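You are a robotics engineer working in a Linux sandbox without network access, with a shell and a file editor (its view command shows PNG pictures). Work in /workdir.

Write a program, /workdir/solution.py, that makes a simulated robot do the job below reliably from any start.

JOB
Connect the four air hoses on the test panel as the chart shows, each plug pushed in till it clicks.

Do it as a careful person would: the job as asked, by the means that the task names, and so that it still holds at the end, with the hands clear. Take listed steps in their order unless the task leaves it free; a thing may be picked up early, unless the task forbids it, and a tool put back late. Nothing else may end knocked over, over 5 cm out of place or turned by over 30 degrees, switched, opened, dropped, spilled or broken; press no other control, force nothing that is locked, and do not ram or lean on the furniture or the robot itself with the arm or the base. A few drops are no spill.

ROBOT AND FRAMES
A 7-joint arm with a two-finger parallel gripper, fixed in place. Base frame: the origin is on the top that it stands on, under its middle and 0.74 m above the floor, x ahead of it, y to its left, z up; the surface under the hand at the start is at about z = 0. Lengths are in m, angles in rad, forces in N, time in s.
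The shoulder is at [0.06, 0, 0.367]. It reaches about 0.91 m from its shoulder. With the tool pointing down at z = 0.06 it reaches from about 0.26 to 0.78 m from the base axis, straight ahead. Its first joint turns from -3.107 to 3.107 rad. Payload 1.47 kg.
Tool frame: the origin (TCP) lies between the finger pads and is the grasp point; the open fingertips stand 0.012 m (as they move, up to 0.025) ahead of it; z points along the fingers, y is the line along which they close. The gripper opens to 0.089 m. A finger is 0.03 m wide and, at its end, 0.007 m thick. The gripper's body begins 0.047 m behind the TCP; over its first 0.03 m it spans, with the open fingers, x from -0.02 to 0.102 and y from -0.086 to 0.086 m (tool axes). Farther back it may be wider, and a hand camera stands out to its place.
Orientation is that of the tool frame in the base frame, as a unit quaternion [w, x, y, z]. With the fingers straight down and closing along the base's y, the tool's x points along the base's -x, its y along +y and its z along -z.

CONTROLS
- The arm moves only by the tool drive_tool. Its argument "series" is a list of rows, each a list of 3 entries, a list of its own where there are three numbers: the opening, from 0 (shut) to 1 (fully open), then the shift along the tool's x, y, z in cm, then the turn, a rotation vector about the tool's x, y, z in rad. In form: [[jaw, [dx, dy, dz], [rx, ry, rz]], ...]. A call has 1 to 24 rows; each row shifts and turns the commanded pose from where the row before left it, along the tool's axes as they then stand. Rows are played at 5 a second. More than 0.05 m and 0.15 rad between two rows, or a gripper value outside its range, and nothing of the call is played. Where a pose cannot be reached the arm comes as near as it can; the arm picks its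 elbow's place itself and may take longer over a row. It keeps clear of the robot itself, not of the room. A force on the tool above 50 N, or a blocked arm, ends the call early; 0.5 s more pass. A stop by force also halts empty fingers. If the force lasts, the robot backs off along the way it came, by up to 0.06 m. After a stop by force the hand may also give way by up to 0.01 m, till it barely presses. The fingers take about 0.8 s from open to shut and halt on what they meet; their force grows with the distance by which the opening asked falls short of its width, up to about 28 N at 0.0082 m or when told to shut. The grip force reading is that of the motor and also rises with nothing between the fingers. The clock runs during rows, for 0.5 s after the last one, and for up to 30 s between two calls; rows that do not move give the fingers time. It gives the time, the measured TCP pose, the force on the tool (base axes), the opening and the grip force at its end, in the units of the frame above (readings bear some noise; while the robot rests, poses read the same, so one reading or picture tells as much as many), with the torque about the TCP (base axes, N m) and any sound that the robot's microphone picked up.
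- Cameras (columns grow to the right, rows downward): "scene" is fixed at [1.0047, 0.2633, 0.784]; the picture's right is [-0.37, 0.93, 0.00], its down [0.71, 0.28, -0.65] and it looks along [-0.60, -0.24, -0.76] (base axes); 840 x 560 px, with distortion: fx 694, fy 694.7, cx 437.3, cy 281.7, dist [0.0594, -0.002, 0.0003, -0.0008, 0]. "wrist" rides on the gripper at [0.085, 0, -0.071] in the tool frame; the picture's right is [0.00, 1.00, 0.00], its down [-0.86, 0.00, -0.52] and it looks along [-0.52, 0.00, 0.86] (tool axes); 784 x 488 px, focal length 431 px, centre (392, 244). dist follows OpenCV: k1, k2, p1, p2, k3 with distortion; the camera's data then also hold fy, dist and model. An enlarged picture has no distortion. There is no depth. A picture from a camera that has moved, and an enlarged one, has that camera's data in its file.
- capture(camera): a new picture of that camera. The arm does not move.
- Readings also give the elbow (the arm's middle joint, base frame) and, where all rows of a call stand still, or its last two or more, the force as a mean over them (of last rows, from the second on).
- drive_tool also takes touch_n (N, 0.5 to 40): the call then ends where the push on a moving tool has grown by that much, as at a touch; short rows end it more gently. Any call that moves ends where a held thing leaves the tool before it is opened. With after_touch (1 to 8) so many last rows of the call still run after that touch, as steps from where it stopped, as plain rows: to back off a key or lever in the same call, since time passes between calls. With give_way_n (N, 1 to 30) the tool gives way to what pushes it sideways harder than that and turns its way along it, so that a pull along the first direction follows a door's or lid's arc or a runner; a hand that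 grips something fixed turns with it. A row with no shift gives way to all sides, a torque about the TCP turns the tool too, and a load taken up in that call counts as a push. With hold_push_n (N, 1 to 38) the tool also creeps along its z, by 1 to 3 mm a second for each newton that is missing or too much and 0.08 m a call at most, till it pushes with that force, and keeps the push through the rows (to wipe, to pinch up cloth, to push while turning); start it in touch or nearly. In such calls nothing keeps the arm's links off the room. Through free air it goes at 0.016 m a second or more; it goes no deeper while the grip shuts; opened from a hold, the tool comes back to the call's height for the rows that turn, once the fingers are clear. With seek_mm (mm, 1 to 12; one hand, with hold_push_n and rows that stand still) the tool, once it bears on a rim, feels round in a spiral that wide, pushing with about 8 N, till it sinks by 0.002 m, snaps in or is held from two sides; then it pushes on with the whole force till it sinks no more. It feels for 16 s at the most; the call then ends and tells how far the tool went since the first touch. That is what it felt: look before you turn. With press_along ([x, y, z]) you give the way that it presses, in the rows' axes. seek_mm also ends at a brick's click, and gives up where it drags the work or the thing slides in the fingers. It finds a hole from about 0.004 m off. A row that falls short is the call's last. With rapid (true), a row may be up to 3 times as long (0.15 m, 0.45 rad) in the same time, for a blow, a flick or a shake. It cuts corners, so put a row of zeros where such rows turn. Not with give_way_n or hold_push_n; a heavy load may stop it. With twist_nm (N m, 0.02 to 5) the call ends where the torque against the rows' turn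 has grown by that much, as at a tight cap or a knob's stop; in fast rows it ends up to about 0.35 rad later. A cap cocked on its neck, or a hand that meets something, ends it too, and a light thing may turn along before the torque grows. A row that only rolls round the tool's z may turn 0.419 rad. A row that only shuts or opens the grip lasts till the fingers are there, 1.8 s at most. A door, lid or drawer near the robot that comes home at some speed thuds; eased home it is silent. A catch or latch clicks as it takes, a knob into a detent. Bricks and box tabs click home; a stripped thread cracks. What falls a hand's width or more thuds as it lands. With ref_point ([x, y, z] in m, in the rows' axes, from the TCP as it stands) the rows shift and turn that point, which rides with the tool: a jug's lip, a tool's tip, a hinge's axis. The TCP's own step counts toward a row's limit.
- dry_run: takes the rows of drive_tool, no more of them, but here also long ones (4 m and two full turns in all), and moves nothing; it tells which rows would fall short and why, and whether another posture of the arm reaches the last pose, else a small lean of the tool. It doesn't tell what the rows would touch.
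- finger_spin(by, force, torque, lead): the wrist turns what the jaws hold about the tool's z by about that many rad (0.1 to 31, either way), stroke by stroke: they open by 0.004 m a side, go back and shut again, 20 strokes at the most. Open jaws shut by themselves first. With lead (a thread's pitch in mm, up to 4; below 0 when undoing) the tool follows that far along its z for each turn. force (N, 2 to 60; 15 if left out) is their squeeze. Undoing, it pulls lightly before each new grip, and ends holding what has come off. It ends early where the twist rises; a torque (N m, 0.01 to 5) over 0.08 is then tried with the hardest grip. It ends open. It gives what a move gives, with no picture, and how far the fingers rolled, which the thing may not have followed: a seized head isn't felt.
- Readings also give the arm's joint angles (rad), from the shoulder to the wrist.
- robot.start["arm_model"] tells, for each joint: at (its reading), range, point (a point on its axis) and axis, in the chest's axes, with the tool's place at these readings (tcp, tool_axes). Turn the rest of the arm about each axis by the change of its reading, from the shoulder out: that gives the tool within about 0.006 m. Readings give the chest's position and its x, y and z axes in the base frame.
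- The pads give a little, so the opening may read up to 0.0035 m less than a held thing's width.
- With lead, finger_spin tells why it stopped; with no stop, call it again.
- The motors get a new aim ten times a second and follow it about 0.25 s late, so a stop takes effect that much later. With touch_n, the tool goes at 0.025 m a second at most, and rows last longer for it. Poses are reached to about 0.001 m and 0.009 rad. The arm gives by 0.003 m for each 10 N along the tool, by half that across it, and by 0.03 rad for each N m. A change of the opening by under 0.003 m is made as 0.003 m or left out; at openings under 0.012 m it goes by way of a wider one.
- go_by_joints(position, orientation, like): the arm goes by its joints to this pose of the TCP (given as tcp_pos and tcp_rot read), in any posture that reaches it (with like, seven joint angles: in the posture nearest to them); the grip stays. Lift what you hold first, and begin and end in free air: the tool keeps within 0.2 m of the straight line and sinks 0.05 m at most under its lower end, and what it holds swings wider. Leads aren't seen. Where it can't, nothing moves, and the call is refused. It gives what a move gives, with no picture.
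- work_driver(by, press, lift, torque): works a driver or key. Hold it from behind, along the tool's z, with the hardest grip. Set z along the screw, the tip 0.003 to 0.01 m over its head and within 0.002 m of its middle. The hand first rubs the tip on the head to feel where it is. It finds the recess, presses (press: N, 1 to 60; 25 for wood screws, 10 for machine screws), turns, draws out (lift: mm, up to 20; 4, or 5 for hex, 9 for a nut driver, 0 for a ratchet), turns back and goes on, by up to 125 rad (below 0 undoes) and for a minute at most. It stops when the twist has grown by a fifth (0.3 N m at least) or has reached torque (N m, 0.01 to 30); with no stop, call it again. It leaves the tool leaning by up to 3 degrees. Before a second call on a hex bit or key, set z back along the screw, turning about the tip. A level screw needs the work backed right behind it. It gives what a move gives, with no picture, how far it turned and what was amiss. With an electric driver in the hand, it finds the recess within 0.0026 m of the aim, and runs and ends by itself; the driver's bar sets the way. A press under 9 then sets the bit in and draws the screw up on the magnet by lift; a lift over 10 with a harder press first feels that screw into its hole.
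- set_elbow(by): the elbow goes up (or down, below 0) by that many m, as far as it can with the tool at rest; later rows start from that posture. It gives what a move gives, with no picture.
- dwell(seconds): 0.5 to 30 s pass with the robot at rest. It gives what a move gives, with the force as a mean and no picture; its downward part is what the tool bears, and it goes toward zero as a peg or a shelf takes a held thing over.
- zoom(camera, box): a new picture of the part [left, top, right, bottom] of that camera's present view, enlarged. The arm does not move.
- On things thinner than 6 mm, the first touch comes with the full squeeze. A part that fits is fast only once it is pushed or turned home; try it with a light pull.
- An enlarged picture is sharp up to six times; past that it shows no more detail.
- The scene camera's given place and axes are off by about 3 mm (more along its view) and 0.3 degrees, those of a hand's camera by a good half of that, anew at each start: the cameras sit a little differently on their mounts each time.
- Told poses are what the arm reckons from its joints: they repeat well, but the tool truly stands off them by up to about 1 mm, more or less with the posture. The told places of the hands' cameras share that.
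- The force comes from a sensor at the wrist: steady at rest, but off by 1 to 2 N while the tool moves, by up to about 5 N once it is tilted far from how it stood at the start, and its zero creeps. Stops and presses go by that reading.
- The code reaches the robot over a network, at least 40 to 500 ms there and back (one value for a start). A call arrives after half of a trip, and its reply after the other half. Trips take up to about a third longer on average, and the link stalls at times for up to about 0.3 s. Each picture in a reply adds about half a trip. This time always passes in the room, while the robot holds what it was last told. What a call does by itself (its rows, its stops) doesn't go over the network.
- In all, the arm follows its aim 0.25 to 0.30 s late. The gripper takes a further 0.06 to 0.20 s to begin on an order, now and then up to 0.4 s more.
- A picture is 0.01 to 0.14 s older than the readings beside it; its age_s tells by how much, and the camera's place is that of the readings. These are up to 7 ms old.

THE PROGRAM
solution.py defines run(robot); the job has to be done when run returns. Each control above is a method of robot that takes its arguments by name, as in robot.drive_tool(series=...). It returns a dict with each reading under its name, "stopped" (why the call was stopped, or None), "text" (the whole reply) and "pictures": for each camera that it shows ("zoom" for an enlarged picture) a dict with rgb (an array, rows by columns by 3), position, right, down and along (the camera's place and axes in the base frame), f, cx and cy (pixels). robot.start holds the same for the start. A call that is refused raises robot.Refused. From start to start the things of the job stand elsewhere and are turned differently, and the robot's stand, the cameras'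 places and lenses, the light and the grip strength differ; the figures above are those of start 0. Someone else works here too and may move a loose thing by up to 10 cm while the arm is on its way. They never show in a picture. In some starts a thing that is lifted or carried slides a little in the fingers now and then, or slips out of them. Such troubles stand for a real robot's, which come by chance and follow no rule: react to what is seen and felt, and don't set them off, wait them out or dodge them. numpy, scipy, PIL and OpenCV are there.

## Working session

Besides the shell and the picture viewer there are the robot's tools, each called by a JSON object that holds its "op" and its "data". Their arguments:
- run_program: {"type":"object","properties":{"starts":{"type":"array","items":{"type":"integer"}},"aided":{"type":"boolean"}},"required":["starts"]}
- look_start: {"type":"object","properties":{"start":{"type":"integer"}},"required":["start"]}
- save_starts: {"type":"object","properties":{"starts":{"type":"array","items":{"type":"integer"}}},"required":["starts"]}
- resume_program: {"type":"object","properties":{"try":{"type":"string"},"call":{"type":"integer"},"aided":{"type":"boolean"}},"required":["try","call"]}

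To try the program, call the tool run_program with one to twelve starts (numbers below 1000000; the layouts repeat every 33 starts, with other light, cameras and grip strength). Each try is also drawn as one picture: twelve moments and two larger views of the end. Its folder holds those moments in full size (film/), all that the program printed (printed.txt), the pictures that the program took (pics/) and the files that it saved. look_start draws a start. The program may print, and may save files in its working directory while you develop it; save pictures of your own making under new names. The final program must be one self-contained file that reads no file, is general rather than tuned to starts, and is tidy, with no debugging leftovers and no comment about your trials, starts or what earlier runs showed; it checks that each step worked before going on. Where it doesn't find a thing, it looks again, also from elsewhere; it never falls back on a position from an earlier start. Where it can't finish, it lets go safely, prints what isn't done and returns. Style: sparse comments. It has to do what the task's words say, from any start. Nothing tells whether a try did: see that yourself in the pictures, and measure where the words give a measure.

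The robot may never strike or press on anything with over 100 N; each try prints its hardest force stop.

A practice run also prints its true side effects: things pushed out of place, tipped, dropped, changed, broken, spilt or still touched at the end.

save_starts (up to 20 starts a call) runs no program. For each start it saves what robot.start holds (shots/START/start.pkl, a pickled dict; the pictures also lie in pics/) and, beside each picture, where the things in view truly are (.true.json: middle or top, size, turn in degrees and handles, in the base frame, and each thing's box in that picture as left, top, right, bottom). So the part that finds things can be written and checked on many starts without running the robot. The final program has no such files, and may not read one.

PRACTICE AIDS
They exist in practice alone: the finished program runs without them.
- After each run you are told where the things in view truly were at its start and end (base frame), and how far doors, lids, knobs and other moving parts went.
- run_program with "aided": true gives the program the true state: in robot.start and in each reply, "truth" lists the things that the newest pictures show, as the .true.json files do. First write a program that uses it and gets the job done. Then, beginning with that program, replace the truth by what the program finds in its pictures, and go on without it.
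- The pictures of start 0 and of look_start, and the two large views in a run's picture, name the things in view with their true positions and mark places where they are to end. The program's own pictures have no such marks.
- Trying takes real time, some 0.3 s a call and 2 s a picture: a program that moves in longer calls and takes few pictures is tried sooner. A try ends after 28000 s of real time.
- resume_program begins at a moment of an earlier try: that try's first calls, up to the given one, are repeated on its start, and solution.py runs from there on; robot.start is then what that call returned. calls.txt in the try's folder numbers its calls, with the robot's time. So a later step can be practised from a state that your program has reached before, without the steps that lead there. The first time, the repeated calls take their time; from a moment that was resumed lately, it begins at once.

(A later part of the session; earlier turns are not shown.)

```bash
cd /workdir && sed -n 750,1170p solution.py
```

```text
        axes = np.array([panel.along, panel.front, UP])
        taken = [(panel.port(n) + 0.02 * UP, 0.014) for n in self.seated if self.chart[n] == colour]
        taken += [(panel.centre + coil @ axes, 0.017) for coil in np.array(COILS) if colour == "blue"]
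        return [p for p in spot_plugs(view, colour)
                if panel.local(p.middle)[1] > -0.125 and 0.1 < p.middle[0] and np.linalg.norm(p.middle) < 1.0
                and all(np.linalg.norm(np.cross(unit(p.middle - view.origin), spot - view.origin)) > radius
                        for spot, radius in taken)]

    def confirm(self, rough, colour):
        """The plug as an enlarged picture shows it, with its hose; None if it is doubtful."""
        view = self.arm.look_closely(rough.middle, 0.09)
        tint = view.tint(colour)
        return next((p for p in spot_plugs(view, colour, radius=0.0048)
                     if np.linalg.norm(p.middle - rough.middle) < 0.015 and hose_behind(view, tint, p) > 0.4), None)

    def search_plugs(self, colour, ruled_out):
        wanted = sum(c == colour and n not in self.seated for n, c in self.chart.items())
        sure, doubtful = [], []
        for number, view in enumerate(self.overviews()):
            tint = view.tint(colour)
            for rough in sorted(self.loose_plugs(view, colour), key=lambda p: -hose_behind(view, tint, p))[:6]:
                if all(np.linalg.norm(rough.middle - other.middle) > 0.02 for other in sure + ruled_out):
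                    plug = self.confirm(rough, colour)
                    (sure if plug else doubtful).append(plug or rough)
                if len(sure) == wanted:
                    return sure
            if sure and number >= 2:
                return sure
        return sure or sorted(doubtful, key=lambda p: np.linalg.norm(p.middle - self.panel.centre))[:1]

    def inspect(self, rough, colour, port):
        """Two close looks from above; gives the plug's exact place and the things round it."""
        arm = self.arm
        grasp = Grasp(rough, UP, LEAN, HOLD_AT, DIP, FULL_GAP)
        plan = self.plan_carry(grasp, port)
        outward = unit(rough.middle * (1, 1, 0)) * (1 if np.linalg.norm(rough.middle) > 0.45 else -1)
        above, rot = grasp.way_in[0] if plan else camera_pose(rough.middle, -UP, 0.24, -outward)
        aside = 0.06 * rot[:, 1] * (1 if rot[:, 1] @ self.panel.front > 0 else -1)
        while self.clearance([(above, rot), (above + aside, rot)], FULL_GAP) < 0.015 and above[2] < 0.3:
            above = above + 0.02 * UP
        high = (above + aside + 0.08 * UP - 0.03 * outward, rot)
        joints = self.kin.follow(plan[1][None], between(grasp.lifted, high, 3))[0][0] if plan else None
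        if not self.travel(*high, joints):
            return None, None
        views = []
        for pos in (above + aside, above):
            arm.go((pos, rot))
            arm.settle()
            views.append(arm.look_closely(rough.middle, 0.11))
        plug = fit_plug(views, colour, rough)
        if plug is None:
            return None, None
        if abs(plug.nose[2]) < 0.08:
            nose = unit(plug.nose * (1, 1, 0))
            plug = Plug(plug.middle - GRIP_LEN / 2 * nose, nose)
        return plug, clutter(views[-1], plug)

    # Taking a plug

    def standing(self, held, side):
        """Tool axes that stand a held plug upright, the hand on the given side of the port."""
        return hand_frame(-UP, side, np.arctan2(held.nose[0], held.nose[2]))

    def plan_carry(self, grasp, port):
        """Chooses the hand's side at the port and a posture for the pick that leads there."""
        best = None
        tip = grasp.held.at(TIP)
        for angle in np.radians((0, 12, 24, 36, -12)):
            side = turn(angle * UP) @ self.panel.front
            rot = self.standing(grasp.held, side)
            seat = self.panel.port(port) - rot @ tip
            at_port = self.kin.postures(seat, rot)[:10]
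            if not len(at_port):
                continue
            near = (seat + 0.055 * UP + 0.05 * side, rot)
            joints, way = self.kin.follow(at_port, [near] + between(near, grasp.lifted, 12))
            _, down = self.kin.follow(joints, between(grasp.lifted, grasp.way_in[-1], 2))
            cost = np.maximum(way, down) + self.kin.strain(at_port) + 5 * angle ** 2
            if best is None or cost.min() < best[2]:
                best = (side, joints[cost.argmin()], cost.min())
            if best[2] < 0.6:
                break
        return best if best and best[2] < 30 else None

    def grasps(self, plug, balls):
        """Ways to take the plug, the best first; each with whether it serves to plug it in."""
        flat = abs(plug.nose[2]) < 0.2
        floor = np.clip(min(plug.back[2], plug.at(TIP - 0.008)[2]) - PLUG_R, -0.004, BOARD_Z) - 0.002
        top = frame(plug.nose, UP + 0.01 * self.panel.front)[:, 0]
        rolls = np.radians((0,) if flat and plug.middle[2] < 0.022 else range(-180, 180, 15))
        direct = product((42, 36, 48), (HOLD_AT, HOLD_AT - 0.003), (DIP,))
        other = [*product((42, 65, 90, 115, 138), (0.004, 0.011, 0.018, 0.026), (DIP,)),
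                 *product((90,), (-0.008, 0.004, 0.011, 0.018, 0.034), (0.0025,)), (90, -0.027, DIP)]
        ways = [(True, *w) for w in direct] + [(False, *w) for w in other]
        options = []
        for (serves, lean, at, dip), roll, gap in product(ways, rolls, (0.027, 0.02)):
            grasp = Grasp(plug, turn(roll * plug.nose) @ top, np.radians(lean), at, dip, gap)
            if grasp.rot[2, 2] > -0.45:
                continue
            room = self.clearance(between(*grasp.way_in[:2], 3) + between(*grasp.way_in[1:], 2), gap, floor)
            if room < 0:
                continue
            liking = abs(lean - 42) / 20 + 100 * abs(at - HOLD_AT) if serves else 3 + 40 * abs(at - 0.011)
            cost = liking + 0.5 * abs(roll) + 40 * (0.027 - gap) + 2000 * grasp.pinches(balls)
            options.append((cost + 300 * max(0, 0.003 - room), serves, grasp))
        return [(grasp, serves) for _, serves, grasp in sorted(options, key=lambda option: option[0])]

    def take(self, grasp, joints):
        """Lowers the fingers round the plug till they touch and shuts them; tells if they hold something."""
        arm = self.arm
        above, near, _ = grasp.way_in
        if np.abs(joints - arm.joints).max() > 0.9:
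            self.rise(0.22)
            high = (above[0] + 0.08 * UP, grasp.rot)
            if not self.travel(*high, self.kin.follow(joints[None], between(grasp.lifted, high, 3))[0][0]):
                return False
        arm.jaw = grasp.gap / FULL_GAP
        if not arm.go(above, near):
            return False
        touched = not arm.drive([(grasp.pos - 0.003 * grasp.side, grasp.rot)], touch_n=3)
        short = (arm.pos - grasp.pos) @ grasp.side
        if short > 0.003:
            return False
        arm.drive([(grasp.pos + (short + 0.001 if touched else 0) * grasp.side, grasp.rot)])
        arm.open_to(0)
        return 0.0015 < arm.gap < 0.018

    def see_in_hand(self, held, colour=None):
        """Where the plug sits in the hand; None if there is none, or one of another colour."""
        arm = self.arm
        if not 0.011 < arm.gap < 0.018:
            return None
        guess = held.in_base(arm.pos, arm.rot)
        view = arm.look_closely(guess.middle, 0.05)
        plug = see_held(view, guess)
        if plug is None or colour not in (None, colour_at(view, plug)):
            return None
        return plug.in_tool(arm.pos, arm.rot)

    def let_go(self, way=UP):
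        arm = self.arm
        arm.open_to(max(0.024, arm.gap + 0.008))
        arm.go((arm.aim[0] + 0.05 * way, arm.aim[1]))
        self.rise()

    def free_spot(self, colour, plug):
        """A bare place in front of the panel where the hose lets the plug lie."""
        panel, view = self.panel, self.overview
        along, front = np.meshgrid(np.arange(-0.36, 0.37, 0.015), np.arange(0.09, 0.225, 0.015))
        spots = (panel.centre + along[..., None] * panel.along + front[..., None] * panel.front).reshape(-1, 3)
        spots[:, 2] = 0.012
        round_it = spots[:, None] + level_grid(np.zeros(3), 0.033, 0.033, 0.003).reshape(-1, 3)
        busy = sum(np.ptp(view.sample(image, round_it), axis=1) for image in (view.rg, view.bg))
        reach = np.linalg.norm(spots, axis=1)
        cost = (np.minimum(busy, 1) + 2 * np.linalg.norm(spots - plug.middle, axis=1)
                + 10 * (np.clip(reach - 0.76, 0, 1) + np.clip(0.34 - reach, 0, 1)) + ~view.shows(spots))
        anchors = [panel.port(n) for n in self.seated if self.chart[n] == colour]
        if not anchors:
            return spots[cost.argmin()], unit((plug.nose + 0.01 * panel.along) * (1, 1, 0))
        spot = spots[np.argmin(cost + 8 * np.abs(np.linalg.norm(spots - anchors[0], axis=1) - 0.31))]
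        return spot, unit((spot - anchors[0]) * (1, 1, 0))

    def put_down(self, colour, held):
        """Lays what the hand holds flat on a free spot, to be taken afresh."""
        arm = self.arm
        plug = held.in_base(arm.pos, arm.rot)
        spot, nose = self.free_spot(colour, plug)
        start = (np.append(arm.pos[:2], max(arm.pos[2], 0.13)), arm.aim[1])
        best = None
        for swing in np.radians((0, 30, -30, 60, -60, 100, -100)):
            rot = hand_frame(turn(swing * UP) @ nose, UP, np.arctan2(held.nose[0], held.nose[2]))
            low = (spot - rot @ held.middle + 0.025 * UP, rot)
            high = (low[0] + 0.08 * UP, rot)
            cost = self.kin.follow(arm.joints[None], [start] + between(start, high, 10) + [low])[1][0] + swing ** 2
            cost += np.linalg.norm(rotvec(arm.rot.T @ rot)) + 100 * (self.clearance([low, high], 0.024) < 0.01)
            if best is None or cost < best[0]:
                best = (cost, high, low)
        if arm.go(start, *best[1:]):
            if not arm.shift(-0.04 * UP, touch_n=3):
                arm.shift(0.001 * UP)
        self.let_go()

    def pick(self, port, rough, tried):
        """Takes the plug up for its port; or moves it to where that can be done and gives None."""
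        arm, colour = self.arm, self.chart[port]
        plug, balls = self.inspect(rough, colour, port)
        if plug is None:
            raise NotThere(f"the {colour} plug is not where it seemed to be")
        for grasp, serves in self.grasps(plug, balls)[:40]:
            if any(np.linalg.norm(grasp.pos - old.pos) < 0.006 and abs(grasp.lean - old.lean) < 0.2
                   and grasp.gap >= old.gap for old in tried):
                continue
            plan = self.plan_carry(grasp, port) if serves else None
            postures = [plan[1]] if plan else [] if serves else self.kin.postures(*grasp.lifted)
            if len(postures):
                break
        else:
            tried.clear()
            raise Trouble(f"the {colour} plug lies out of reach")
        tried.append(grasp)
        if not self.take(grasp, postures[0]):
            self.let_go(grasp.side)
            raise Trouble(f"the {colour} plug was missed")
        if not serves:
            arm.go((arm.aim[0] + 0.02 * grasp.side, grasp.rot))
            self.put_down(colour, grasp.held)
            return None
        held = self.see_in_hand(grasp.held, colour)
        if held is None or np.linalg.norm(held.back - grasp.held.back) > 0.0045:
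            self.let_go(grasp.side)
            raise Trouble(f"the {colour} plug was not taken properly")
        tried.clear()
        return grasp, held, plan[0]

    # Plugging in

    def press(self, limit, zero):
        """Pushes down in short steps, giving way sideways, till the force is reached or it clicks."""
        arm = self.arm
        for _ in range(16):
            load = arm.force - zero
            if "snap" in arm.heard or load[2] > limit:
                break
            if not arm.shift(0.00025 * load * (1, 1, 0) - min(0.004, 0.0005 * (limit + 2 - load[2])) * UP):
                break
            if arm.gap < 0.011:
                raise Trouble("the plug slipped out at the port")

    def ease(self, zero):
        arm = self.arm
        for _ in range(6):
            load = arm.force - zero
            if np.linalg.norm(load) < 3:
                break
            arm.shift(load * (0.00025, 0.00025, 0.0004))

    def find_hole(self, held, target, rot, side):
        """Sets the nose on the port, and round it if need be, till it sinks in under a light push."""
        arm = self.arm
        seat = target - rot @ held.at(TIP)
        across = np.cross(UP, side)
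        for a, b in ((0, 0), (1, 0), (-1, 0), (0, 1), (0, -1), (2, 0), (-2, 0), (1, 1), (-1, -1), (1, -1), (-1, 1)):
            goal = seat + 0.0027 * (a * side + b * across) + 0.004 * UP
            arm.drive([(goal, rot)] * 3)
            if np.linalg.norm((goal - arm.pos)[:2]) > 0.0006:
                arm.shift((goal - arm.pos) * (1, 1, 0))
            zero = arm.force
            arm.shift(-0.014 * UP, touch_n=3)
            self.press(10, zero)
            if "snap" in arm.heard or seat[2] - arm.pos[2] > 0.0022:
                return zero
            self.ease(zero)
            arm.drive([(np.append(arm.pos[:2], goal[2]), rot)])
        return None

    def push_home(self, held, target, zero):
        """Pushes the plug that stands in the port till it clicks, with a new grip if it slides or jams."""
        arm = self.arm
        for attempt in range(3):
            if "snap" in arm.heard:
                break
            now = self.see_in_hand(held)
            depth = 0 if now is None else (target - arm.pos - arm.rot @ now.at(TIP))[2]
            if depth < (0.003 if attempt else 0.0018):
                break
            if attempt:
                arm.open_to(0.019)
                arm.shift(np.clip((held.back - now.back) @ held.nose, 0.002, 0.008) * UP)
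                arm.open_to(0)
            self.press(33, zero)
            self.ease(zero)
        self.ease(zero)
        return "snap" in arm.heard and "pop" not in arm.heard.split("snap")[-1]

    def withdraw(self, side):
        arm = self.arm
        arm.open_to(0.023)
        pos, rot = arm.aim
        inward = -0.02 * unit(pos * (1, 1, 0))
        arm.go((pos + 0.03 * side + 0.03 * UP, rot), (pos + 0.09 * side + 0.07 * UP + inward, rot),
               (pos + 0.13 * side + 0.15 * UP + 2 * inward, rot))

    def carry(self, port, grasp, held, side):
        """Stands the plug over its port; gives the port's exact place, or None."""
        arm = self.arm
        rot, target = self.standing(held, side), self.panel.port(port)
        tip = rot @ held.at(TIP)
        near = (target - tip + 0.055 * UP + 0.05 * side, rot)
        lifted = grasp.lifted
        while self.clearance(between(lifted, near, 10)[:-1], arm.gap) < 0.025 and lifted[0][2] < 0.2:
            lifted = (lifted[0] + 0.02 * UP, lifted[1])
        way = [(arm.aim[0] + 0.02 * grasp.side, grasp.rot), lifted, near]
        found = None
        for height in (0.045, 0.014):
            if not arm.go(*way, (target - tip + height * UP, rot)) or arm.gap < 0.011:
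                return None
            way = []
            arm.settle()
            seen = locate_port(arm.look_closely(target, 0.035), target)
            if seen is not None:
                found = target = seen
        self.panel_in_doubt = found is None
        return found

    def plug_in(self, port, grasp, held, side):
        arm, colour = self.arm, self.chart[port]
        rot = self.standing(held, side)
        turned = np.column_stack([side, np.cross(UP, side), UP])
        bias = turned @ (np.sum(self.offsets, 0) / (len(self.offsets) + 1) * np.array([1, 1, 0]))
        target = self.carry(port, grasp, held, side)
        for _ in range(0 if target is None else 2):
            now = self.see_in_hand(held)
            if now is None:
                break
            arm.heard = arm.heard.replace("snap", "")
            zero = self.find_hole(now, target + bias, rot, side)
            if zero is not None and self.push_home(now, target, zero):
                self.offsets.append(np.clip((arm.pos + rot @ now.at(TIP) - target) @ turned, -0.002, 0.002))
                self.seated.add(port)
                self.withdraw(side)
                return
            arm.go((arm.pos + 0.02 * UP, rot))
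            arm.settle()
            if zero is None:
                break
        self.give_back(colour, held)
        raise Trouble(f"the {colour} plug did not get into port {port}")

    def give_back(self, colour, held):
        if self.arm.gap > 0.0015:
            self.put_down(colour, held)
        else:
            self.let_go()

    # The whole job

    def partner(self, port):
        return next(n for n, c in self.chart.items() if c == self.chart[port] and n != port)

    def order(self):
        """Short hoses first; the long ones sag in front of the ports, so they are closed last."""
        pairs = sorted({tuple(sorted((n, self.partner(n)), key=lambda p: abs(PORTS[p]))) for n in PORTS},
                       key=lambda pair: abs(PORTS[pair[0]] - PORTS[pair[1]]))
        short, long = pairs[:2], pairs[2:]
        return [n for pair in short for n in pair] + [pair[0] for pair in long] + [pair[1] for pair in long], short

    def connect(self, port, either_end):
        """Puts one plug of the port's hose in, with new tries from a fresh look when a step fails."""
        colour, ruled_out, tried = self.chart[port], [], []
        for _ in range(10):
            if self.panel_in_doubt and len(PORTS) - len(self.seated) >= 4:
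                self.panel_in_doubt = False
                with suppress(Trouble):
                    self.search_panel()
            plugs = self.search_plugs(colour, ruled_out)
            if not plugs:
                if not ruled_out:
                    return
                ruled_out.clear()
                continue
            ends = sorted((port, self.partner(port)), key=PORTS.get)
            plugs.sort(key=lambda p: self.panel.local(p.middle)[0])
            if either_end and len(plugs) == 2:
                # Begin at the port from which the other plug is drawn along, not pushed away.
                port = ends[np.argmax([np.linalg.norm(self.panel.port(n) - p.middle)
                                       for n, p in zip(ends, plugs[::-1])])]
            rough = plugs[0 if port == ends[0] else -1]
            try:
                taken = self.pick(port, rough, tried)
                if taken:
                    self.plug_in(port, *taken)
                    return
            except Trouble as trouble:
                print(f"Trying again: {trouble}.")
                if isinstance(trouble, NotThere):
                    ruled_out.append(rough)
            self.rise()

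    def check(self):
        """Looks whether each plug still stands in its port; a port whose ring shows is empty."""
        panel = self.panel
        unsure = set(self.seated)
        for along, slope in ((0, 1.0), (0.1, 0.6), (-0.1, 1.6)):
            target = panel.centre + along * panel.along
            view = self.look_from(*camera_pose(target, -panel.front - slope * UP, 0.36, UP))
            for n in sorted(unsure):
                face = panel.port(n) + PLUG_R * panel.front + np.linspace(0.012, 0.028, 9)[:, None, None] * UP
                face = face + np.linspace(-0.004, 0.004, 5)[:, None] * panel.along
                if np.mean(view.sample(view.tint(self.chart[n]), face) > 0.35) > 0.7:
                    unsure.discard(n)
                elif is_empty(self.arm.look_closely(panel.port(n), 0.07), panel.port(n)):
                    unsure.discard(n)
                    self.seated.discard(n)
            if not unsure:
                break

    def run(self):
        self.search_panel()
        self.search_chart()
        order, short = self.order()
        for _ in range(3):
            for port in order:
                if any(port in pair and not self.seated & set(pair) for pair in short):
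                    self.connect(port, either_end=True)
                if port not in self.seated:
                    self.connect(port, either_end=False)
            self.check()
            if len(self.seated) == len(PORTS):
                break


def run(robot):
    job = Job(robot)
    try:
        job.run()
    except (Trouble, robot.Refused) as trouble:
        print(f"Stopped: {trouble}.")
        job.let_go()
    left = [n for n in PORTS if n not in job.seated]
    print("Not connected: port " + ", ".join(left) + "." if left else "All four hoses are connected.")
```

{"op": "run_program", "data": {"starts": [57,58,59,60,61,62,63,64,65,66], "aided": false}}

```text
start 57: the program ran to its end; ended at 349 s after 342 calls; force stops 0; side effects: none; picture: runs/016_start57/film.png
truly, at the start (base frame, m): blue air hose middle [0.497, 0.194, 0.012]; blue hose plug middle [0.724, 0.207, 0.016], turned -87.0 degrees; blue hose plug middle [0.269, 0.18, 0.016], turned -87.0 degrees; red air hose middle [0.501, 0.112, 0.012]; red hose plug middle [0.729, 0.125, 0.016], turned -87.0 degrees; red hose plug middle [0.274, 0.099, 0.016], turned -87.0 degrees; yellow air hose middle [0.494, 0.235, 0.012]; yellow hose plug middle [0.722, 0.248, 0.016], turned -87.0 degrees; yellow hose plug middle [0.267, 0.221, 0.016], turned -87.0 degrees; green air hose middle [0.499, 0.153, 0.012]; green hose plug middle [0.726, 0.166, 0.016], turned -87.0 degrees; green hose plug middle [0.272, 0.14, 0.016], turned -87.0 degrees; hose board middle [0.497, 0.179, 0.005], turned -177.0 degrees; air test panel middle [0.572, -0.015, 0.021], turned -177.0 degrees
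truly, at the end (base frame, m): blue air hose middle [0.633, 0.015, 0.103]; blue hose plug middle [0.746, 0.019, 0.052], turned -20.0 degrees; blue hose plug middle [0.487, 0.007, 0.052], turned 116.0 degrees; red air hose middle [0.613, -0.048, 0.132]; red hose plug middle [0.708, 0.017, 0.052], turned -65.0 degrees; red hose plug middle [0.557, 0.01, 0.052], turned 71.0 degrees; yellow air hose middle [0.523, -0.028, 0.138]; yellow hose plug middle [0.67, 0.015, 0.052], turned -64.0 degrees; yellow hose plug middle [0.395, 0.002, 0.053], turned 70.0 degrees; green air hose middle [0.522, -0.05, 0.132]; green hose plug middle [0.633, 0.014, 0.052], turned -65.0 degrees; green hose plug middle [0.433, 0.004, 0.052], turned 70.0 degrees; air test panel middle [0.572, -0.015, 0.021], turned -177.0 degrees; hose board middle [0.497, 0.179, 0.005], turned -177.0 degrees; hose chart middle [0.59, -0.22, 0.133], turned 176.0 degrees
All four hoses are connected.

start 58: the program ran to its end; ended at 352 s after 316 calls; force stops 0; side effects: none; picture: runs/016_start58/film.png
truly, at the start (base frame, m): blue air hose middle [0.522, 0.152, 0.012]; blue hose plug middle [0.75, 0.151, 0.016], turned -90.0 degrees; blue hose plug middle [0.294, 0.153, 0.016], turned -90.0 degrees; red air hose middle [0.522, 0.07, 0.012]; red hose plug middle [0.749, 0.069, 0.016], turned -90.0 degrees; red hose plug middle [0.294, 0.071, 0.016], turned -90.0 degrees; yellow air hose middle [0.522, 0.193, 0.012]; yellow hose plug middle [0.75, 0.192, 0.016], turned -90.0 degrees; yellow hose plug middle [0.294, 0.194, 0.016], turned -90.0 degrees; green air hose middle [0.522, 0.111, 0.012]; green hose plug middle [0.749, 0.11, 0.016], turned -90.0 degrees; green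 hose plug middle [0.294, 0.112, 0.016], turned -90.0 degrees; air test panel middle [0.503, -0.067, 0.021], turned -175.0 degrees; hose board middle [0.522, 0.137, 0.005], turned 180.0 degrees; hose chart middle [0.61, -0.284, 0.133], turned 173.0 degrees
truly, at the end (base frame, m): blue air hose middle [0.564, -0.067, 0.139]; blue hose plug middle [0.675, -0.024, 0.052], turned -17.0 degrees; blue hose plug middle [0.416, -0.049, 0.053], turned 120.0 degrees; red air hose middle [0.547, -0.088, 0.147]; red hose plug middle [0.638, -0.028, 0.052], turned -61.0 degrees; red hose plug middle [0.486, -0.042, 0.052], turned 74.0 degrees; yellow air hose middle [0.456, -0.076, 0.143]; yellow hose plug middle [0.6, -0.031, 0.052], turned -62.0 degrees; yellow hose plug middle [0.325, -0.058, 0.052], turned 73.0 degrees; green air hose middle [0.496, -0.098, 0.086]; green hose plug middle [0.562, -0.035, 0.052], turned -17.0 degrees; green hose plug middle [0.363, -0.054, 0.053], turned 119.0 degrees; hose board middle [0.522, 0.137, 0.005], turned 180.0 degrees; air test panel middle [0.503, -0.067, 0.021], turned -175.0 degrees; hose chart middle [0.61, -0.284, 0.133], turned 173.0 degrees
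All four hoses are connected.

start 59: the program ran to its end; ended at 494 s after 330 calls; force stops 0; side effects: none; picture: runs/016_start59/film.png
truly, at the start (base frame, m): blue air hose middle [0.509, 0.223, 0.012]; blue hose plug middle [0.737, 0.229, 0.016], turned -89.0 degrees; blue hose plug middle [0.282, 0.218, 0.016], turned -89.0 degrees; red air hose middle [0.511, 0.142, 0.012]; red hose plug middle [0.739, 0.147, 0.016], turned -89.0 degrees; red hose plug middle [0.283, 0.136, 0.016], turned -89.0 degrees; yellow air hose middle [0.508, 0.264, 0.012]; yellow hose plug middle [0.736, 0.27, 0.016], turned -89.0 degrees; yellow hose plug middle [0.281, 0.259, 0.016], turned -89.0 degrees; green air hose middle [0.51, 0.182, 0.012]; green hose plug middle [0.738, 0.188, 0.016], turned -89.0 degrees; green hose plug middle [0.283, 0.177, 0.016], turned -89.0 degrees; hose board middle [0.51, 0.208, 0.005], turned -179.0 degrees
truly, at the end (base frame, m): blue air hose middle [0.64, 0.004, 0.129]; blue hose plug middle [0.757, 0.046, 0.052], turned -11.0 degrees; blue hose plug middle [0.497, 0.042, 0.052], turned 114.0 degrees; red air hose middle [0.621, -0.018, 0.129]; red hose plug middle [0.719, 0.045, 0.052], turned -67.0 degrees; red hose plug middle [0.567, 0.043, 0.052], turned 69.0 degrees; yellow air hose middle [0.534, 0.002, 0.133]; yellow hose plug middle [0.681, 0.045, 0.052], turned -68.0 degrees; yellow hose plug middle [0.405, 0.04, 0.053], turned 69.0 degrees; green air hose middle [0.531, -0.018, 0.126]; green hose plug middle [0.643, 0.044, 0.052], turned -67.0 degrees; green hose plug middle [0.443, 0.041, 0.052], turned 69.0 degrees; hose board middle [0.51, 0.208, 0.005], turned -179.0 degrees; air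 test panel middle [0.581, 0.017, 0.021], turned -179.0 degrees; hose chart middle [0.585, -0.208, 0.133], turned 176.0 degrees
All four hoses are connected.

start 60: the program ran to its end; ended at 384 s after 333 calls; force stops 0; side effects: none; picture: runs/016_start60/film.png
truly, at the start (base frame, m): blue air hose middle [0.48, 0.124, 0.012]; blue hose plug middle [0.707, 0.141, 0.016], turned -86.0 degrees; blue hose plug middle [0.253, 0.108, 0.016], turned -86.0 degrees; red air hose middle [0.486, 0.043, 0.012]; red hose plug middle [0.713, 0.059, 0.016], turned -86.0 degrees; red hose plug middle [0.259, 0.026, 0.016], turned -86.0 degrees; yellow air hose middle [0.477, 0.165, 0.012]; yellow hose plug middle [0.704, 0.182, 0.016], turned -86.0 degrees; yellow hose plug middle [0.25, 0.149, 0.016], turned -86.0 degrees; green air hose middle [0.483, 0.083, 0.012]; green hose plug middle [0.71, 0.1, 0.016], turned -86.0 degrees; green hose plug middle [0.256, 0.067, 0.016], turned -86.0 degrees; air test panel middle [0.5, -0.089, 0.021], turned -179.0 degrees; hose board middle [0.481, 0.109, 0.005], turned -176.0 degrees; hose chart middle [0.518, -0.306, 0.133], turned 177.0 degrees
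truly, at the end (base frame, m): blue air hose middle [0.561, -0.095, 0.137]; blue hose plug middle [0.675, -0.061, 0.052], turned -22.0 degrees; blue hose plug middle [0.415, -0.064, 0.052], turned 113.0 degrees; red air hose middle [0.541, -0.117, 0.143]; red hose plug middle [0.637, -0.062, 0.052], turned -67.0 degrees; red hose plug middle [0.485, -0.064, 0.052], turned 68.0 degrees; yellow air hose middle [0.452, -0.098, 0.141]; yellow hose plug middle [0.599, -0.062, 0.052], turned -68.0 degrees; yellow hose plug middle [0.323, -0.066, 0.052], turned 69.0 degrees; green air hose middle [0.49, -0.12, 0.087]; green hose plug middle [0.561, -0.063, 0.052], turned -22.0 degrees; green hose plug middle [0.361, -0.065, 0.052], turned 114.0 degrees; hose board middle [0.481, 0.109, 0.005], turned -176.0 degrees; air test panel middle [0.5, -0.089, 0.021], turned -179.0 degrees; hose chart middle [0.518, -0.306, 0.133], turned 177.0 degrees
All four hoses are connected.

start 61: the program ran to its end; ended at 380 s after 370 calls; force stops 0; side effects: none; picture: runs/016_start61/film.png
truly, at the start (base frame, m): blue air hose middle [0.494, 0.233, 0.012]; blue hose plug middle [0.722, 0.24, 0.016], turned -88.0 degrees; blue hose plug middle [0.267, 0.226, 0.016], turned -88.0 degrees; red air hose middle [0.497, 0.151, 0.012]; red hose plug middle [0.725, 0.158, 0.016], turned -88.0 degrees; red hose plug middle [0.269, 0.144, 0.016], turned -88.0 degrees; yellow air hose middle [0.493, 0.274, 0.012]; yellow hose plug middle [0.721, 0.281, 0.016], turned -88.0 degrees; yellow hose plug middle [0.265, 0.267, 0.016], turned -88.0 degrees; green air hose middle [0.496, 0.192, 0.012]; green hose plug middle [0.723, 0.199, 0.016], turned -88.0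 degrees; green hose plug middle [0.268, 0.185, 0.016], turned -88.0 degrees; hose board middle [0.495, 0.218, 0.005], turned -178.0 degrees
truly, at the end (base frame, m): blue air hose middle [0.526, 0.05, 0.102]; blue hose plug middle [0.637, 0.044, 0.052], turned -26.0 degrees; blue hose plug middle [0.378, 0.06, 0.052], turned 109.0 degrees; red air hose middle [0.502, -0.02, 0.109]; red hose plug middle [0.599, 0.046, 0.052], turned -70.0 degrees; red hose plug middle [0.448, 0.056, 0.052], turned 65.0 degrees; yellow air hose middle [0.411, 0.023, 0.139]; yellow hose plug middle [0.561, 0.048, 0.053], turned -71.0 degrees; yellow hose plug middle [0.286, 0.066, 0.053], turned 63.0 degrees; green air hose middle [0.449, 0.001, 0.113]; green hose plug middle [0.524, 0.05, 0.053], turned -26.0 degrees; green hose plug middle [0.324, 0.063, 0.052], turned 109.0 degrees; hose board middle [0.495, 0.218, 0.005], turned -178.0 degrees; air test panel middle [0.46, 0.029, 0.021], turned 176.0 degrees; hose chart middle [0.489, -0.207, 0.133], turned -179.0 degrees
Trying again: the green plug was not taken properly.
All four hoses are connected.

start 62: the program ran to its end; ended at 400 s after 349 calls; force stops 0; side effects: none; picture: runs/016_start62/film.png
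truly, at the start (base frame, m): blue air hose middle [0.512, 0.107, 0.012]; blue hose plug middle [0.74, 0.113, 0.016], turned -88.0 degrees; blue hose plug middle [0.285, 0.1, 0.016], turned -88.0 degrees; red air hose middle [0.515, 0.025, 0.012]; red hose plug middle [0.742, 0.031, 0.016], turned -88.0 degrees; red hose plug middle [0.287, 0.018, 0.016], turned -88.0 degrees; yellow air hose middle [0.511, 0.148, 0.012]; yellow hose plug middle [0.739, 0.154, 0.016], turned -88.0 degrees; yellow hose plug middle [0.284, 0.141, 0.016], turned -88.0 degrees; green air hose middle [0.513, 0.066, 0.012]; green hose plug middle [0.741, 0.072, 0.016], turned -88.0 degrees; green hose plug middle [0.286, 0.059, 0.016], turned -88.0 degrees; hose board middle [0.513, 0.092, 0.005], turned -178.0 degrees; air test panel middle [0.492, -0.087, 0.021], turned 179.0 degrees
truly, at the end (base frame, m): blue air hose middle [0.554, -0.062, 0.096]; blue hose plug middle [0.668, -0.065, 0.052], turned -24.0 degrees; blue hose plug middle [0.408, -0.059, 0.052], turned 113.0 degrees; red air hose middle [0.535, -0.134, 0.105]; red hose plug middle [0.63, -0.064, 0.052], turned -69.0 degrees; red hose plug middle [0.478, -0.061, 0.052], turned 68.0 degrees; yellow air hose middle [0.442, -0.094, 0.139]; yellow hose plug middle [0.592, -0.063, 0.052], turned -69.0 degrees; yellow hose plug middle [0.316, -0.058, 0.053], turned 66.0 degrees; green air hose middle [0.481, -0.119, 0.093]; green hose plug middle [0.554, -0.062, 0.052], turned -24.0 degrees; green hose plug middle [0.354, -0.058, 0.052], turned 113.0 degrees; hose board middle [0.513, 0.092, 0.005], turned -178.0 degrees; air test panel middle [0.492, -0.087, 0.021], turned 179.0 degrees; hose chart middle [0.524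, -0.282, 0.133], turned -176.0 degrees
Trying again: the green plug was not taken properly.
All four hoses are connected.

start 63: the simulator could not run this start; take another

start 64: the program ran to its end; ended at 470 s after 342 calls; force stops 0; side effects: none; picture: runs/016_start64/film.png
truly, at the start (base frame, m): blue air hose middle [0.544, 0.255, 0.012]; blue hose plug middle [0.772, 0.255, 0.016], turned -90.0 degrees; blue hose plug middle [0.316, 0.254, 0.016], turned -90.0 degrees; red air hose middle [0.544, 0.173, 0.012]; red hose plug middle [0.772, 0.173, 0.016], turned -90.0 degrees; red hose plug middle [0.316, 0.172, 0.016], turned -90.0 degrees; yellow air hose middle [0.544, 0.296, 0.012]; yellow hose plug middle [0.772, 0.296, 0.016], turned -90.0 degrees; yellow hose plug middle [0.316, 0.295, 0.016], turned -90.0 degrees; green air hose middle [0.544, 0.214, 0.012]; green hose plug middle [0.772, 0.214, 0.016], turned -90.0 degrees; green hose plug middle [0.316, 0.213, 0.016], turned -90.0 degrees; hose board middle [0.544, 0.24, 0.005], turned -180.0 degrees
truly, at the end (base frame, m): blue air hose middle [0.532, 0.061, 0.105]; blue hose plug middle [0.642, 0.072, 0.052], turned -17.0 degrees; blue hose plug middle [0.383, 0.046, 0.052], turned 119.0 degrees; red air hose middle [0.553, 0.006, 0.141]; red hose plug middle [0.604, 0.068, 0.052], turned -18.0 degrees; red hose plug middle [0.453, 0.053, 0.052], turned 118.0 degrees; yellow air hose middle [0.42, 0.023, 0.144]; yellow hose plug middle [0.566, 0.064, 0.052], turned -63.0 degrees; yellow hose plug middle [0.292, 0.037, 0.053], turned 74.0 degrees; green air hose middle [0.461, -0.002, 0.086]; green hose plug middle [0.529, 0.061, 0.052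], turned -18.0 degrees; green hose plug middle [0.33, 0.041, 0.053], turned 119.0 degrees; hose board middle [0.544, 0.24, 0.005], turned -180.0 degrees; air test panel middle [0.47, 0.029, 0.021], turned -174.0 degrees; hose chart middle [0.549, -0.191, 0.133], turned 172.0 degrees
Trying again: the red plug was not taken properly.
All four hoses are connected.

start 65: the program ran to its end; ended at 453 s after 340 calls; force stops 0; side effects: none; picture: runs/016_start65/film.png
truly, at the start (base frame, m): blue air hose middle [0.604, 0.144, 0.012]; blue hose plug middle [0.832, 0.139, 0.016], turned -91.0 degrees; blue hose plug middle [0.376, 0.148, 0.016], turned -91.0 degrees; red air hose middle [0.603, 0.062, 0.012]; red hose plug middle [0.83, 0.057, 0.016], turned -91.0 degrees; red hose plug middle [0.375, 0.066, 0.016], turned -91.0 degrees; yellow air hose middle [0.605, 0.185, 0.012]; yellow hose plug middle [0.833, 0.18, 0.016], turned -91.0 degrees; yellow hose plug middle [0.377, 0.189, 0.016], turned -91.0 degrees; green air hose middle [0.603, 0.103, 0.012]; green hose plug middle [0.831, 0.098, 0.016], turned -91.0 degrees; green hose plug middle [0.376, 0.107, 0.016], turned -91.0 degrees; hose board middle [0.604, 0.129, 0.005], turned 179.0 degrees; air test panel middle [0.576, -0.073, 0.021], turned 176.0 degrees
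truly, at the end (base frame, m): blue air hose middle [0.637, -0.086, 0.135]; blue hose plug middle [0.753, -0.06, 0.052], turned -15.0 degrees; blue hose plug middle [0.494, -0.041, 0.052], turned 110.0 degrees; red air hose middle [0.615, -0.105, 0.142]; red hose plug middle [0.715, -0.057, 0.052], turned -73.0 degrees; red hose plug middle [0.564, -0.046, 0.052], turned 64.0 degrees; yellow air hose middle [0.528, -0.078, 0.141]; yellow hose plug middle [0.677, -0.054, 0.052], turned -73.0 degrees; yellow hose plug middle [0.402, -0.034, 0.052], turned 64.0 degrees; green air hose middle [0.563, -0.103, 0.092]; green hose plug middle [0.64, -0.052, 0.052], turned -28.0 degrees; green hose plug middle [0.44, -0.037, 0.053], turned 109.0 degrees; hose board middle [0.604, 0.129, 0.005], turned 179.0 degrees; air test panel middle [0.576, -0.073, 0.021], turned 176.0 degrees; hose chart middle [0.664, -0.312, 0.133], turned -175.0 degrees
All four hoses are connected.

start 66: the program ran to its end; ended at 418 s after 318 calls; force stops 0; side effects: none; picture: runs/016_start66/film.png
truly, at the start (base frame, m): blue air hose middle [0.469, 0.085, 0.012]; blue hose plug middle [0.697, 0.087, 0.016], turned -89.0 degrees; blue hose plug middle [0.242, 0.082, 0.016], turned -89.0 degrees; red air hose middle [0.47, 0.003, 0.012]; red hose plug middle [0.698, 0.005, 0.016], turned -89.0 degrees; red hose plug middle [0.242, 0.0, 0.016], turned -89.0 degrees; yellow air hose middle [0.469, 0.126, 0.012]; yellow hose plug middle [0.697, 0.128, 0.016], turned -89.0 degrees; yellow hose plug middle [0.241, 0.123, 0.016], turned -89.0 degrees; green air hose middle [0.47, 0.044, 0.012]; green hose plug middle [0.698, 0.046, 0.016], turned -89.0 degrees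; green hose plug middle [0.242, 0.041, 0.016], turned -89.0 degrees; hose chart middle [0.512, -0.361, 0.133], turned -172.0 degrees; air test panel middle [0.431, -0.127, 0.021], turned -175.0 degrees; hose board middle [0.469, 0.07, 0.005], turned -179.0 degrees
truly, at the end (base frame, m): blue air hose middle [0.491, -0.094, 0.101]; blue hose plug middle [0.604, -0.086, 0.052], turned -18.0 degrees; blue hose plug middle [0.345, -0.108, 0.053], turned 118.0 degrees; red air hose middle [0.482, -0.148, 0.149]; red hose plug middle [0.567, -0.09, 0.052], turned -63.0 degrees; red hose plug middle [0.415, -0.102, 0.052], turned 73.0 degrees; yellow air hose middle [0.381, -0.131, 0.144]; yellow hose plug middle [0.528, -0.092, 0.052], turned -63.0 degrees; yellow hose plug middle [0.254, -0.116, 0.052], turned 61.0 degrees; green air hose middle [0.423, -0.158, 0.085]; green hose plug middle [0.491, -0.096, 0.052], turned -18.0 degrees; green hose plug middle [0.291, -0.113, 0.053], turned 106.0 degrees; hose board middle [0.469, 0.07, 0.005], turned -179.0 degrees; air test panel middle [0.431, -0.127, 0.021], turned -175.0 degrees; hose chart middle [0.512, -0.361, 0.133], turned -172.0 degrees
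All four hoses are connected.
```

View /workdir/runs/016_start61/film.png

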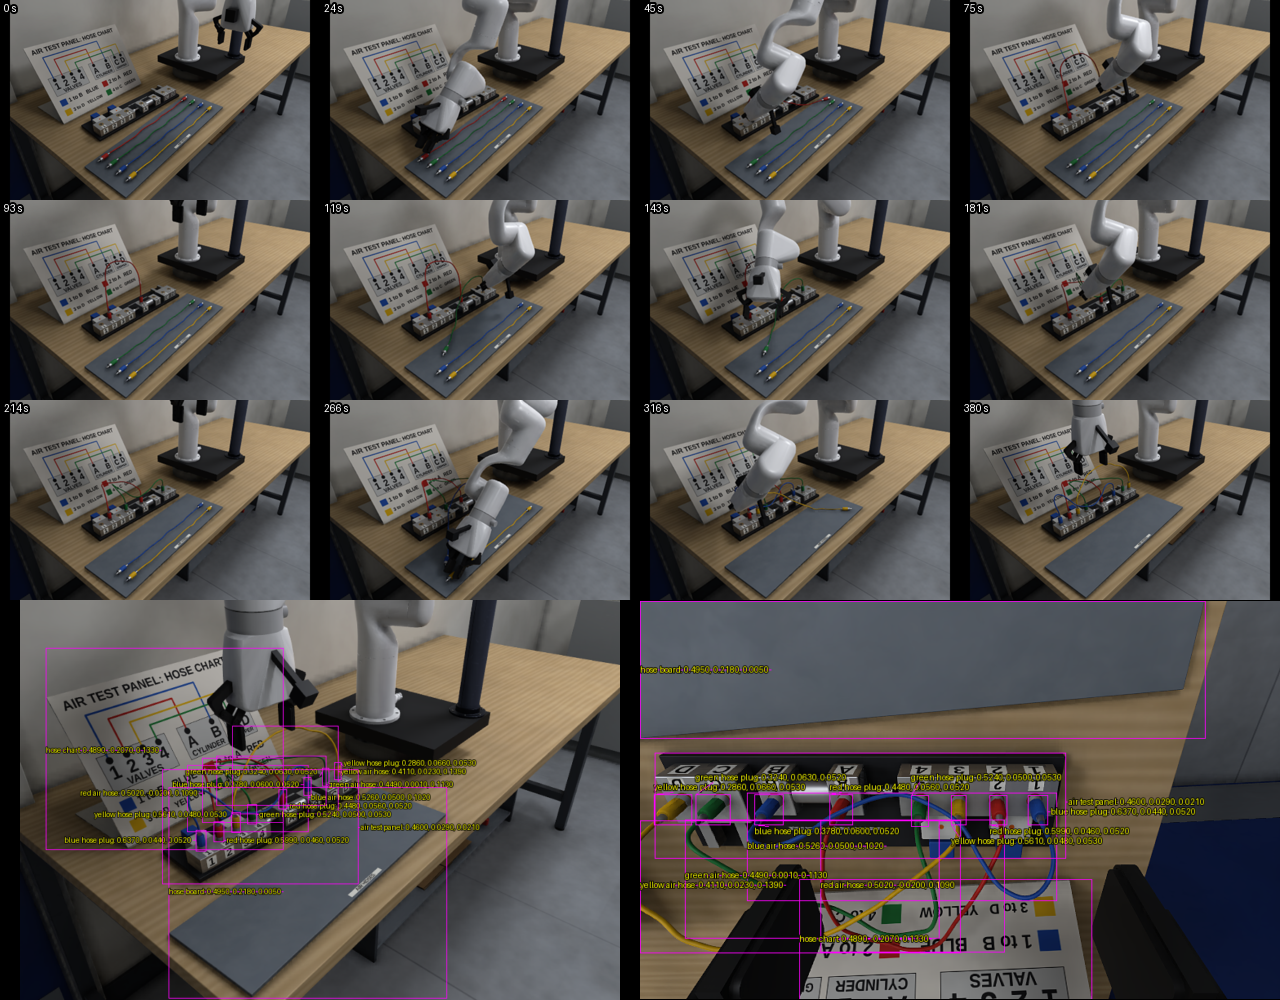

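```bash
cd /workdir && cp solution.py solution_v1.py && ls runs/016_start61 runs/016_start61/film && ls runs/016_start61/pics | head -20 && head -20 runs/016_start61/calls.txt | cut -c1-200; df -h /workdir | tail -1
```

```text
runs/016_start61:
calls.txt
film
film.png
pics
printed.txt
solution.py

runs/016_start61/film:
00_0s.png
01_24s.png
02_45s.png
03_75s.png
04_93s.png
05_119s.png
06_143s.png
07_181s.png
08_214s.png
09_266s.png
10_316s.png
11_380s.png
000_scene.json
000_scene.png
000_wrist.json
000_wrist.png
005_wrist.json
005_wrist.png
007_wrist.json
007_wrist.png
008_wrist.json
008_wrist.png
011_wrist.json
011_wrist.png
013_wrist.json
013_wrist.png
014_zoom.json
014_zoom.png
015_zoom.json
015_zoom.png
020_zoom.json
020_zoom.png
1 1.2 s drive_tool
2 3.7 s go_by_joints
3 5.3 s drive_tool
4 5.3 s capture
5 8.2 s go_by_joints
6 8.2 s capture
7 8.6 s capture
8 11.7 s go_by_joints
9 11.8 s capture
10 13.3 s go_by_joints
11 13.3 s capture
12 13.7 s zoom
13 14.0 s zoom
14 17.1 s go_by_joints
15 18.4 s drive_tool
16 19.2 s drive_tool
17 19.3 s zoom
18 20.5 s drive_tool
19 21.3 s drive_tool
20 21.6 s zoom
/dev/vda        252G  4.9G   77G   6% /
```

```bash
cd /workdir && cat src/drops.py && cat src/spy.py && cat show.sh && cat ed.py && ls runs | tail -50
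```

```text
_get=Spy.__getattr__
def _with_drops(s,n):
    g=_get(s,n)
    if n!='drive_tool': return g
    def h(**k):
        if 'rng' not in s.__dict__: s.rng=np.random.default_rng(int(abs(s.start['pictures']['wrist']['rgb'].astype(int).sum()))%99991); s.drops=0
        if s.tag.startswith('carry') and len(k['series'])>6 and s.drops<3 and s.rng.random()<0.3:
            i=int(s.rng.integers(2,len(k['series'])+1)); s.drops+=1
            g(series=k['series'][:i]); z=[0,0,0]
            g(series=[[0.3,z,z]]); o=g(series=[[0,z,z]])
            print('   TESTDROP',s.n,s.tag,i,len(k['series']),o['tcp_pos'],o['finger_gap']); o['stopped']='test'; return o
        return g(**k)
    return h
Spy.__getattr__=_with_drops


import pickle
np.set_printoptions(precision=3, suppress=True, linewidth=200)
import builtins,io,re
LINES=io.StringIO()
def print(*a,**k): builtins.print(*a,**k,file=LINES)
class Spy:
    def __init__(s,r):
        s.r=r; s.start=r.start; s.Refused=r.Refused; s.log=[]; s.tag=''; s.last=r.start; s.truth=r.start.get('truth'); s.n=0
    def __getattr__(s,n):
        f=getattr(s.r,n)
        def g(**k):
            o=f(**k); s.n+=1
            if 'tcp_pos' in o: s.last=o
            if o.get('pictures'):
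                s.truth=o.get('truth')
                for c,p in o['pictures'].items():
                    d={a:b for a,b in p.items() if a!='rgb'}; d['png']=cv2.imencode('.png',p['rgb'][...,::-1])[1]
                    d.update(tag=s.tag,cam=c,truth=o.get('truth'),pos=s.last['tcp_pos'],rot=s.last['tcp_rot'],t=s.last['time_s'],gap=s.last['finger_gap'],n=s.n); s.log.append(d)
            if o['stopped'] and 'as was asked' not in o['stopped']: print('   STOP',s.n,s.tag,n,o['stopped'][:110])
            if 'heard' in o and o['heard']!='snap': print('   HEARD',s.n,o['heard'],s.tag)
            return o
        return g
    def near(s,colour,p):
        T=[t for t in s.truth or [] if t['name'].endswith(colour+' hose plug')]
        return min(T,key=lambda t:np.linalg.norm(t['centre']-p.at(.02))) if T else None
    def report_plug(s,colour,p):
        t=s.near(colour,p)
        print('      call',s.n,'plug',p.middle,p.nose,'' if t is None else ('err',np.round(1e3*(p.at(.02)-t['centre'])@frame(p.nose,UP+[1e-3,0,0]),1),t['tilt']))
    def report_held(s,p,held):
        w,x,y,z=s.last['tcp_rot']; R=Rotation.from_quat([x,y,z,w]).as_matrix(); pos=np.array(s.last['tcp_pos'])
        if p is None: print('      held None'); return
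        t=s.near('',p); F=frame(held.nose,[1,0,0])
        print('      call',s.n,'held moved',np.round(1e3*(p.in_tool(pos,R).back-held.back)@F,1),round(1e3*p.width,1),'' if t is None else ('err',np.round(1e3*(p.at(.02)-t['centre'])@R@F,1),t['tilt']))
    def finish(s):
        pickle.dump(s.log,open('log.pkl','wb')); t=LINES.getvalue(); open('debug.txt','w').write(t)
        builtins.print('seated',t.count('SEATED'),{k:t.count(k) for k in ('TESTDROP','Trying','not where','STOP','HEARD','short','regrip','way of','put down','try 1 0','Stopped') if k in t})
        globals()['print']=builtins.print
#!/bin/bash
# condensed view of a run's printout
grep -v -E "^ +options|^chart|seen [0-9] .* True" runs/$1/debug.txt | sed -e 's/np.float64//g' -e "s/('err', array(/err(/" -e 's/  */ /g' | cut -c1-170
def sub(f,a,b,n=1):
    f=f'/workdir/src/{f}.py'; s=open(f).read(); assert s.count(a)>=1,(f,a); open(f,'w').write(s.replace(a,b) if n==0 else s.replace(a,b,n))
def cut(f,a,b,new):
    f=f'/workdir/src/{f}.py'; s=open(f).read(); i=s.index(a); j=s.index(b,i); open(f,'w').write(s[:i]+new+s[j:])
003_start0
004_start0
005_start0
006_start1
006_start4
006_start6
007_start1
007_start4
007_start6
008_start1
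009_start1
010_start0
010_start2
010_start3
010_start5
011_start0
011_start4
012_start1
012_start4
012_start6
012_start7
013_start10
013_start2
013_start3
013_start5
013_start8
013_start9
014_start11
014_start12
014_start13
014_start14
014_start15
014_start16
014_start17
014_start18
015_start19
015_start20
015_start21
015_start22
015_start23
016_start57
016_start58
016_start59
016_start60
016_start61
016_start62
016_start64
016_start65
016_start66
```

```bash
cd /workdir && grep -n "#D\|#R" src/p3.py | cut -c1-220; cat lib.py; ./show.sh 012_start6 | grep -n -i -B12 -A6 "left the\|slip\|fell\|thud" | cut -c1-230 | head -70
```

```text
83:        print('      by way of high')  #D
111:            self.arm.robot.tag = 'panel'  #D
122:        print('mount', np.round(1e3 * self.arm.mount, 1), 'panel', self.panel.centre, self.panel.along)  #D
127:            self.arm.robot.tag = 'chart'  #D
133:                print('chart', self.chart)  #D
170:                    print('      seen', number, rough.middle, plug is not None)  #D
193:        self.arm.robot.tag = 'look ' + colour + port  #D
254:        print('      options', [(round(c, 1), s, round(np.degrees(g.lean)), g.at, g.gap) for c, s, g in sorted(options, key=lambda o: o[0])[:3]], len(balls))  #D
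271:        print('      touch', touched, round(1e3 * short, 1), np.round(1e3 * (arm.pos - grasp.pos) @ grasp.rot[:, 1], 1), end=' ')  #D
276:        print('gap', arm.gap)  #D
287:        arm.robot.report_held(plug, held)  #D
330:        print('      put down', spot, nose, round(best[0], 1))  #D
342:        arm.robot.report_plug(colour, plug)  #D
362:        arm.robot.tag = 'held ' + colour + port  #D
404:            d0 = seat[2] - arm.pos[2]  #D
406:            print('      try', a, b, 'touch %.1f depth %.1f' % (1e3 * d0, 1e3 * (seat[2] - arm.pos[2])), np.round(arm.force - zero, 1), np.round(zero, 1))  #D
424:                print('      regrip', round(1e3 * depth, 1))  #D
429:            print('      pressed', np.round(arm.force - zero, 1), repr(arm.heard))  #D
451:        arm.robot.tag = 'carry ' + self.chart[port] + port  #D
458:            arm.robot.tag = 'port ' + self.chart[port] + port  #D
461:            print(None if seen is None else np.round(1e3 * (self.panel.local(seen) - (PORTS[port], 0, 0)), 1))  #D
481:                print('   SEATED', colour, port, 'offset', np.round(1e3 * (arm.pos + rot @ now.at(TIP) - target) @ turned, 1), 'az', round(np.degrees(np.arccos(min(1, side @ self.panel.front)))), 't', arm.robot.last[
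518:            self.arm.robot.tag = 'over ' + colour + port  #D
532:            print('==', colour, port, rough.middle, np.round(self.panel.local(rough.middle), 3), rough.nose, len(plugs))  #D
549:            self.arm.robot.tag = 'check'  #D
555:                share = np.mean(view.sample(view.tint(self.chart[n]), face) > 0.35)  #D
556:                print(n, round(share, 2), end='; ')  #D
581:    robot = Spy(robot)  #D
588:    finally:  #D
589:        robot.finish()  #D
from tools import *
import time
exec(open('src/p1.py').read()+open('src/p2.py').read())grep: runs/012_start6/debug.txt: No such file or directory
```

```bash
cd /workdir && grep -n -i -B14 -A8 "STOP\|HEARD" runs/012_start6/printed.txt | cut -c1-220 | head -70; for r in runs/016_*; do echo $r; grep -v "drive_tool$\|zoom$\|capture$\|go_by_joints$" $r/calls.txt | cut -c1-160 | awk '{$1="";$2="";$3="";print}' | sort | uniq -c | sort -rn | head -4; done | head -50
```

```text
184-      touch True -1.7 0.3 gap 0.0143
185-      call 495 held moved [0.6 1.1 3. ] 15.0 ('err', array([-0.6,  0.5,  2. ]), 79)
186-        ring 61 1.05 [ 0.  -1.7 -0.8]
187-        ring 61 0.79 [ 0.2 -2.  -0.8]
188-      call 501 held moved [-0.9 -1.3 -1.3] 13.9 ('err', array([-1.5,  0.3,  1. ]), 4)
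189-      try 0 0 touch 0.9 depth 4.3 [-1.  -0.7 11.1] [0.3 0.  0.2]
190-      pressed [-0.1 -0.6  9.2] 'snap'
191-   SEATED yellow D offset [-0.7 -0.4 -9.2] az 0 t 653.2
192-1 0.91; 2 0.93; 4 0.53; A 0.71; B 0.98; C 0.8; D 0.73; 4 0.56;       seen 0 [0.568 0.092 0.012] True
193-== yellow 3 [0.568 0.092 0.012] [ 0.025  0.088 -0.03 ] [0.383 0.924 0.   ] 1
194-      call 526 plug [0.568 0.098 0.025] [ 0.303  0.818 -0.489] ('err', array([1.7, 0. , 1. ]), 61)
195-      options [(np.float64(0.0), True, 42, 0.006, 0.027), (np.float64(0.1), True, 42, 0.006, 0.027), (np.float64(0.1), True, 42, 0.006, 0.027)] 39
196-      touch False -3.0 -0.5 gap 0.0135
197-      call 531 held moved [-1.4  0.4  1.2] 14.8 ('err', array([0.5, 0.7, 1.8]), 61)
198:   STOP 532 carry yellow3 drive_tool stopped in row 16: the held thing left the tool; the commanded pose is now the measured one
199:   HEARD 532 thud carry yellow3
200-Trying again: the yellow plug did not get to port 3.
201-      seen 0 [0.644 0.109 0.012] True
202-== yellow 3 [0.644 0.108 0.012] [-0.051  0.109 -0.03 ] [ 0.966 -0.259  0.   ] 1
203-      call 545 plug [0.643 0.11  0.017] [ 0.893 -0.449 -0.   ] ('err', array([ 1.3, -0.4,  1.4]), 88)
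204-      options [(np.float64(0.0), True, 42, 0.006, 0.027), (np.float64(0.3), True, 42, 0.006, 0.02), (np.float64(0.3), True, 42, 0.003, 0.027)] 244
205-      refused it found no way there; nothing moved
206-Trying again: the yellow plug was missed.
207-      seen 0 [0.644 0.108 0.012] True
runs/016_start57
runs/016_start58
runs/016_start59
runs/016_start60
runs/016_start61
runs/016_start62
runs/016_start64
runs/016_start65
runs/016_start66
```

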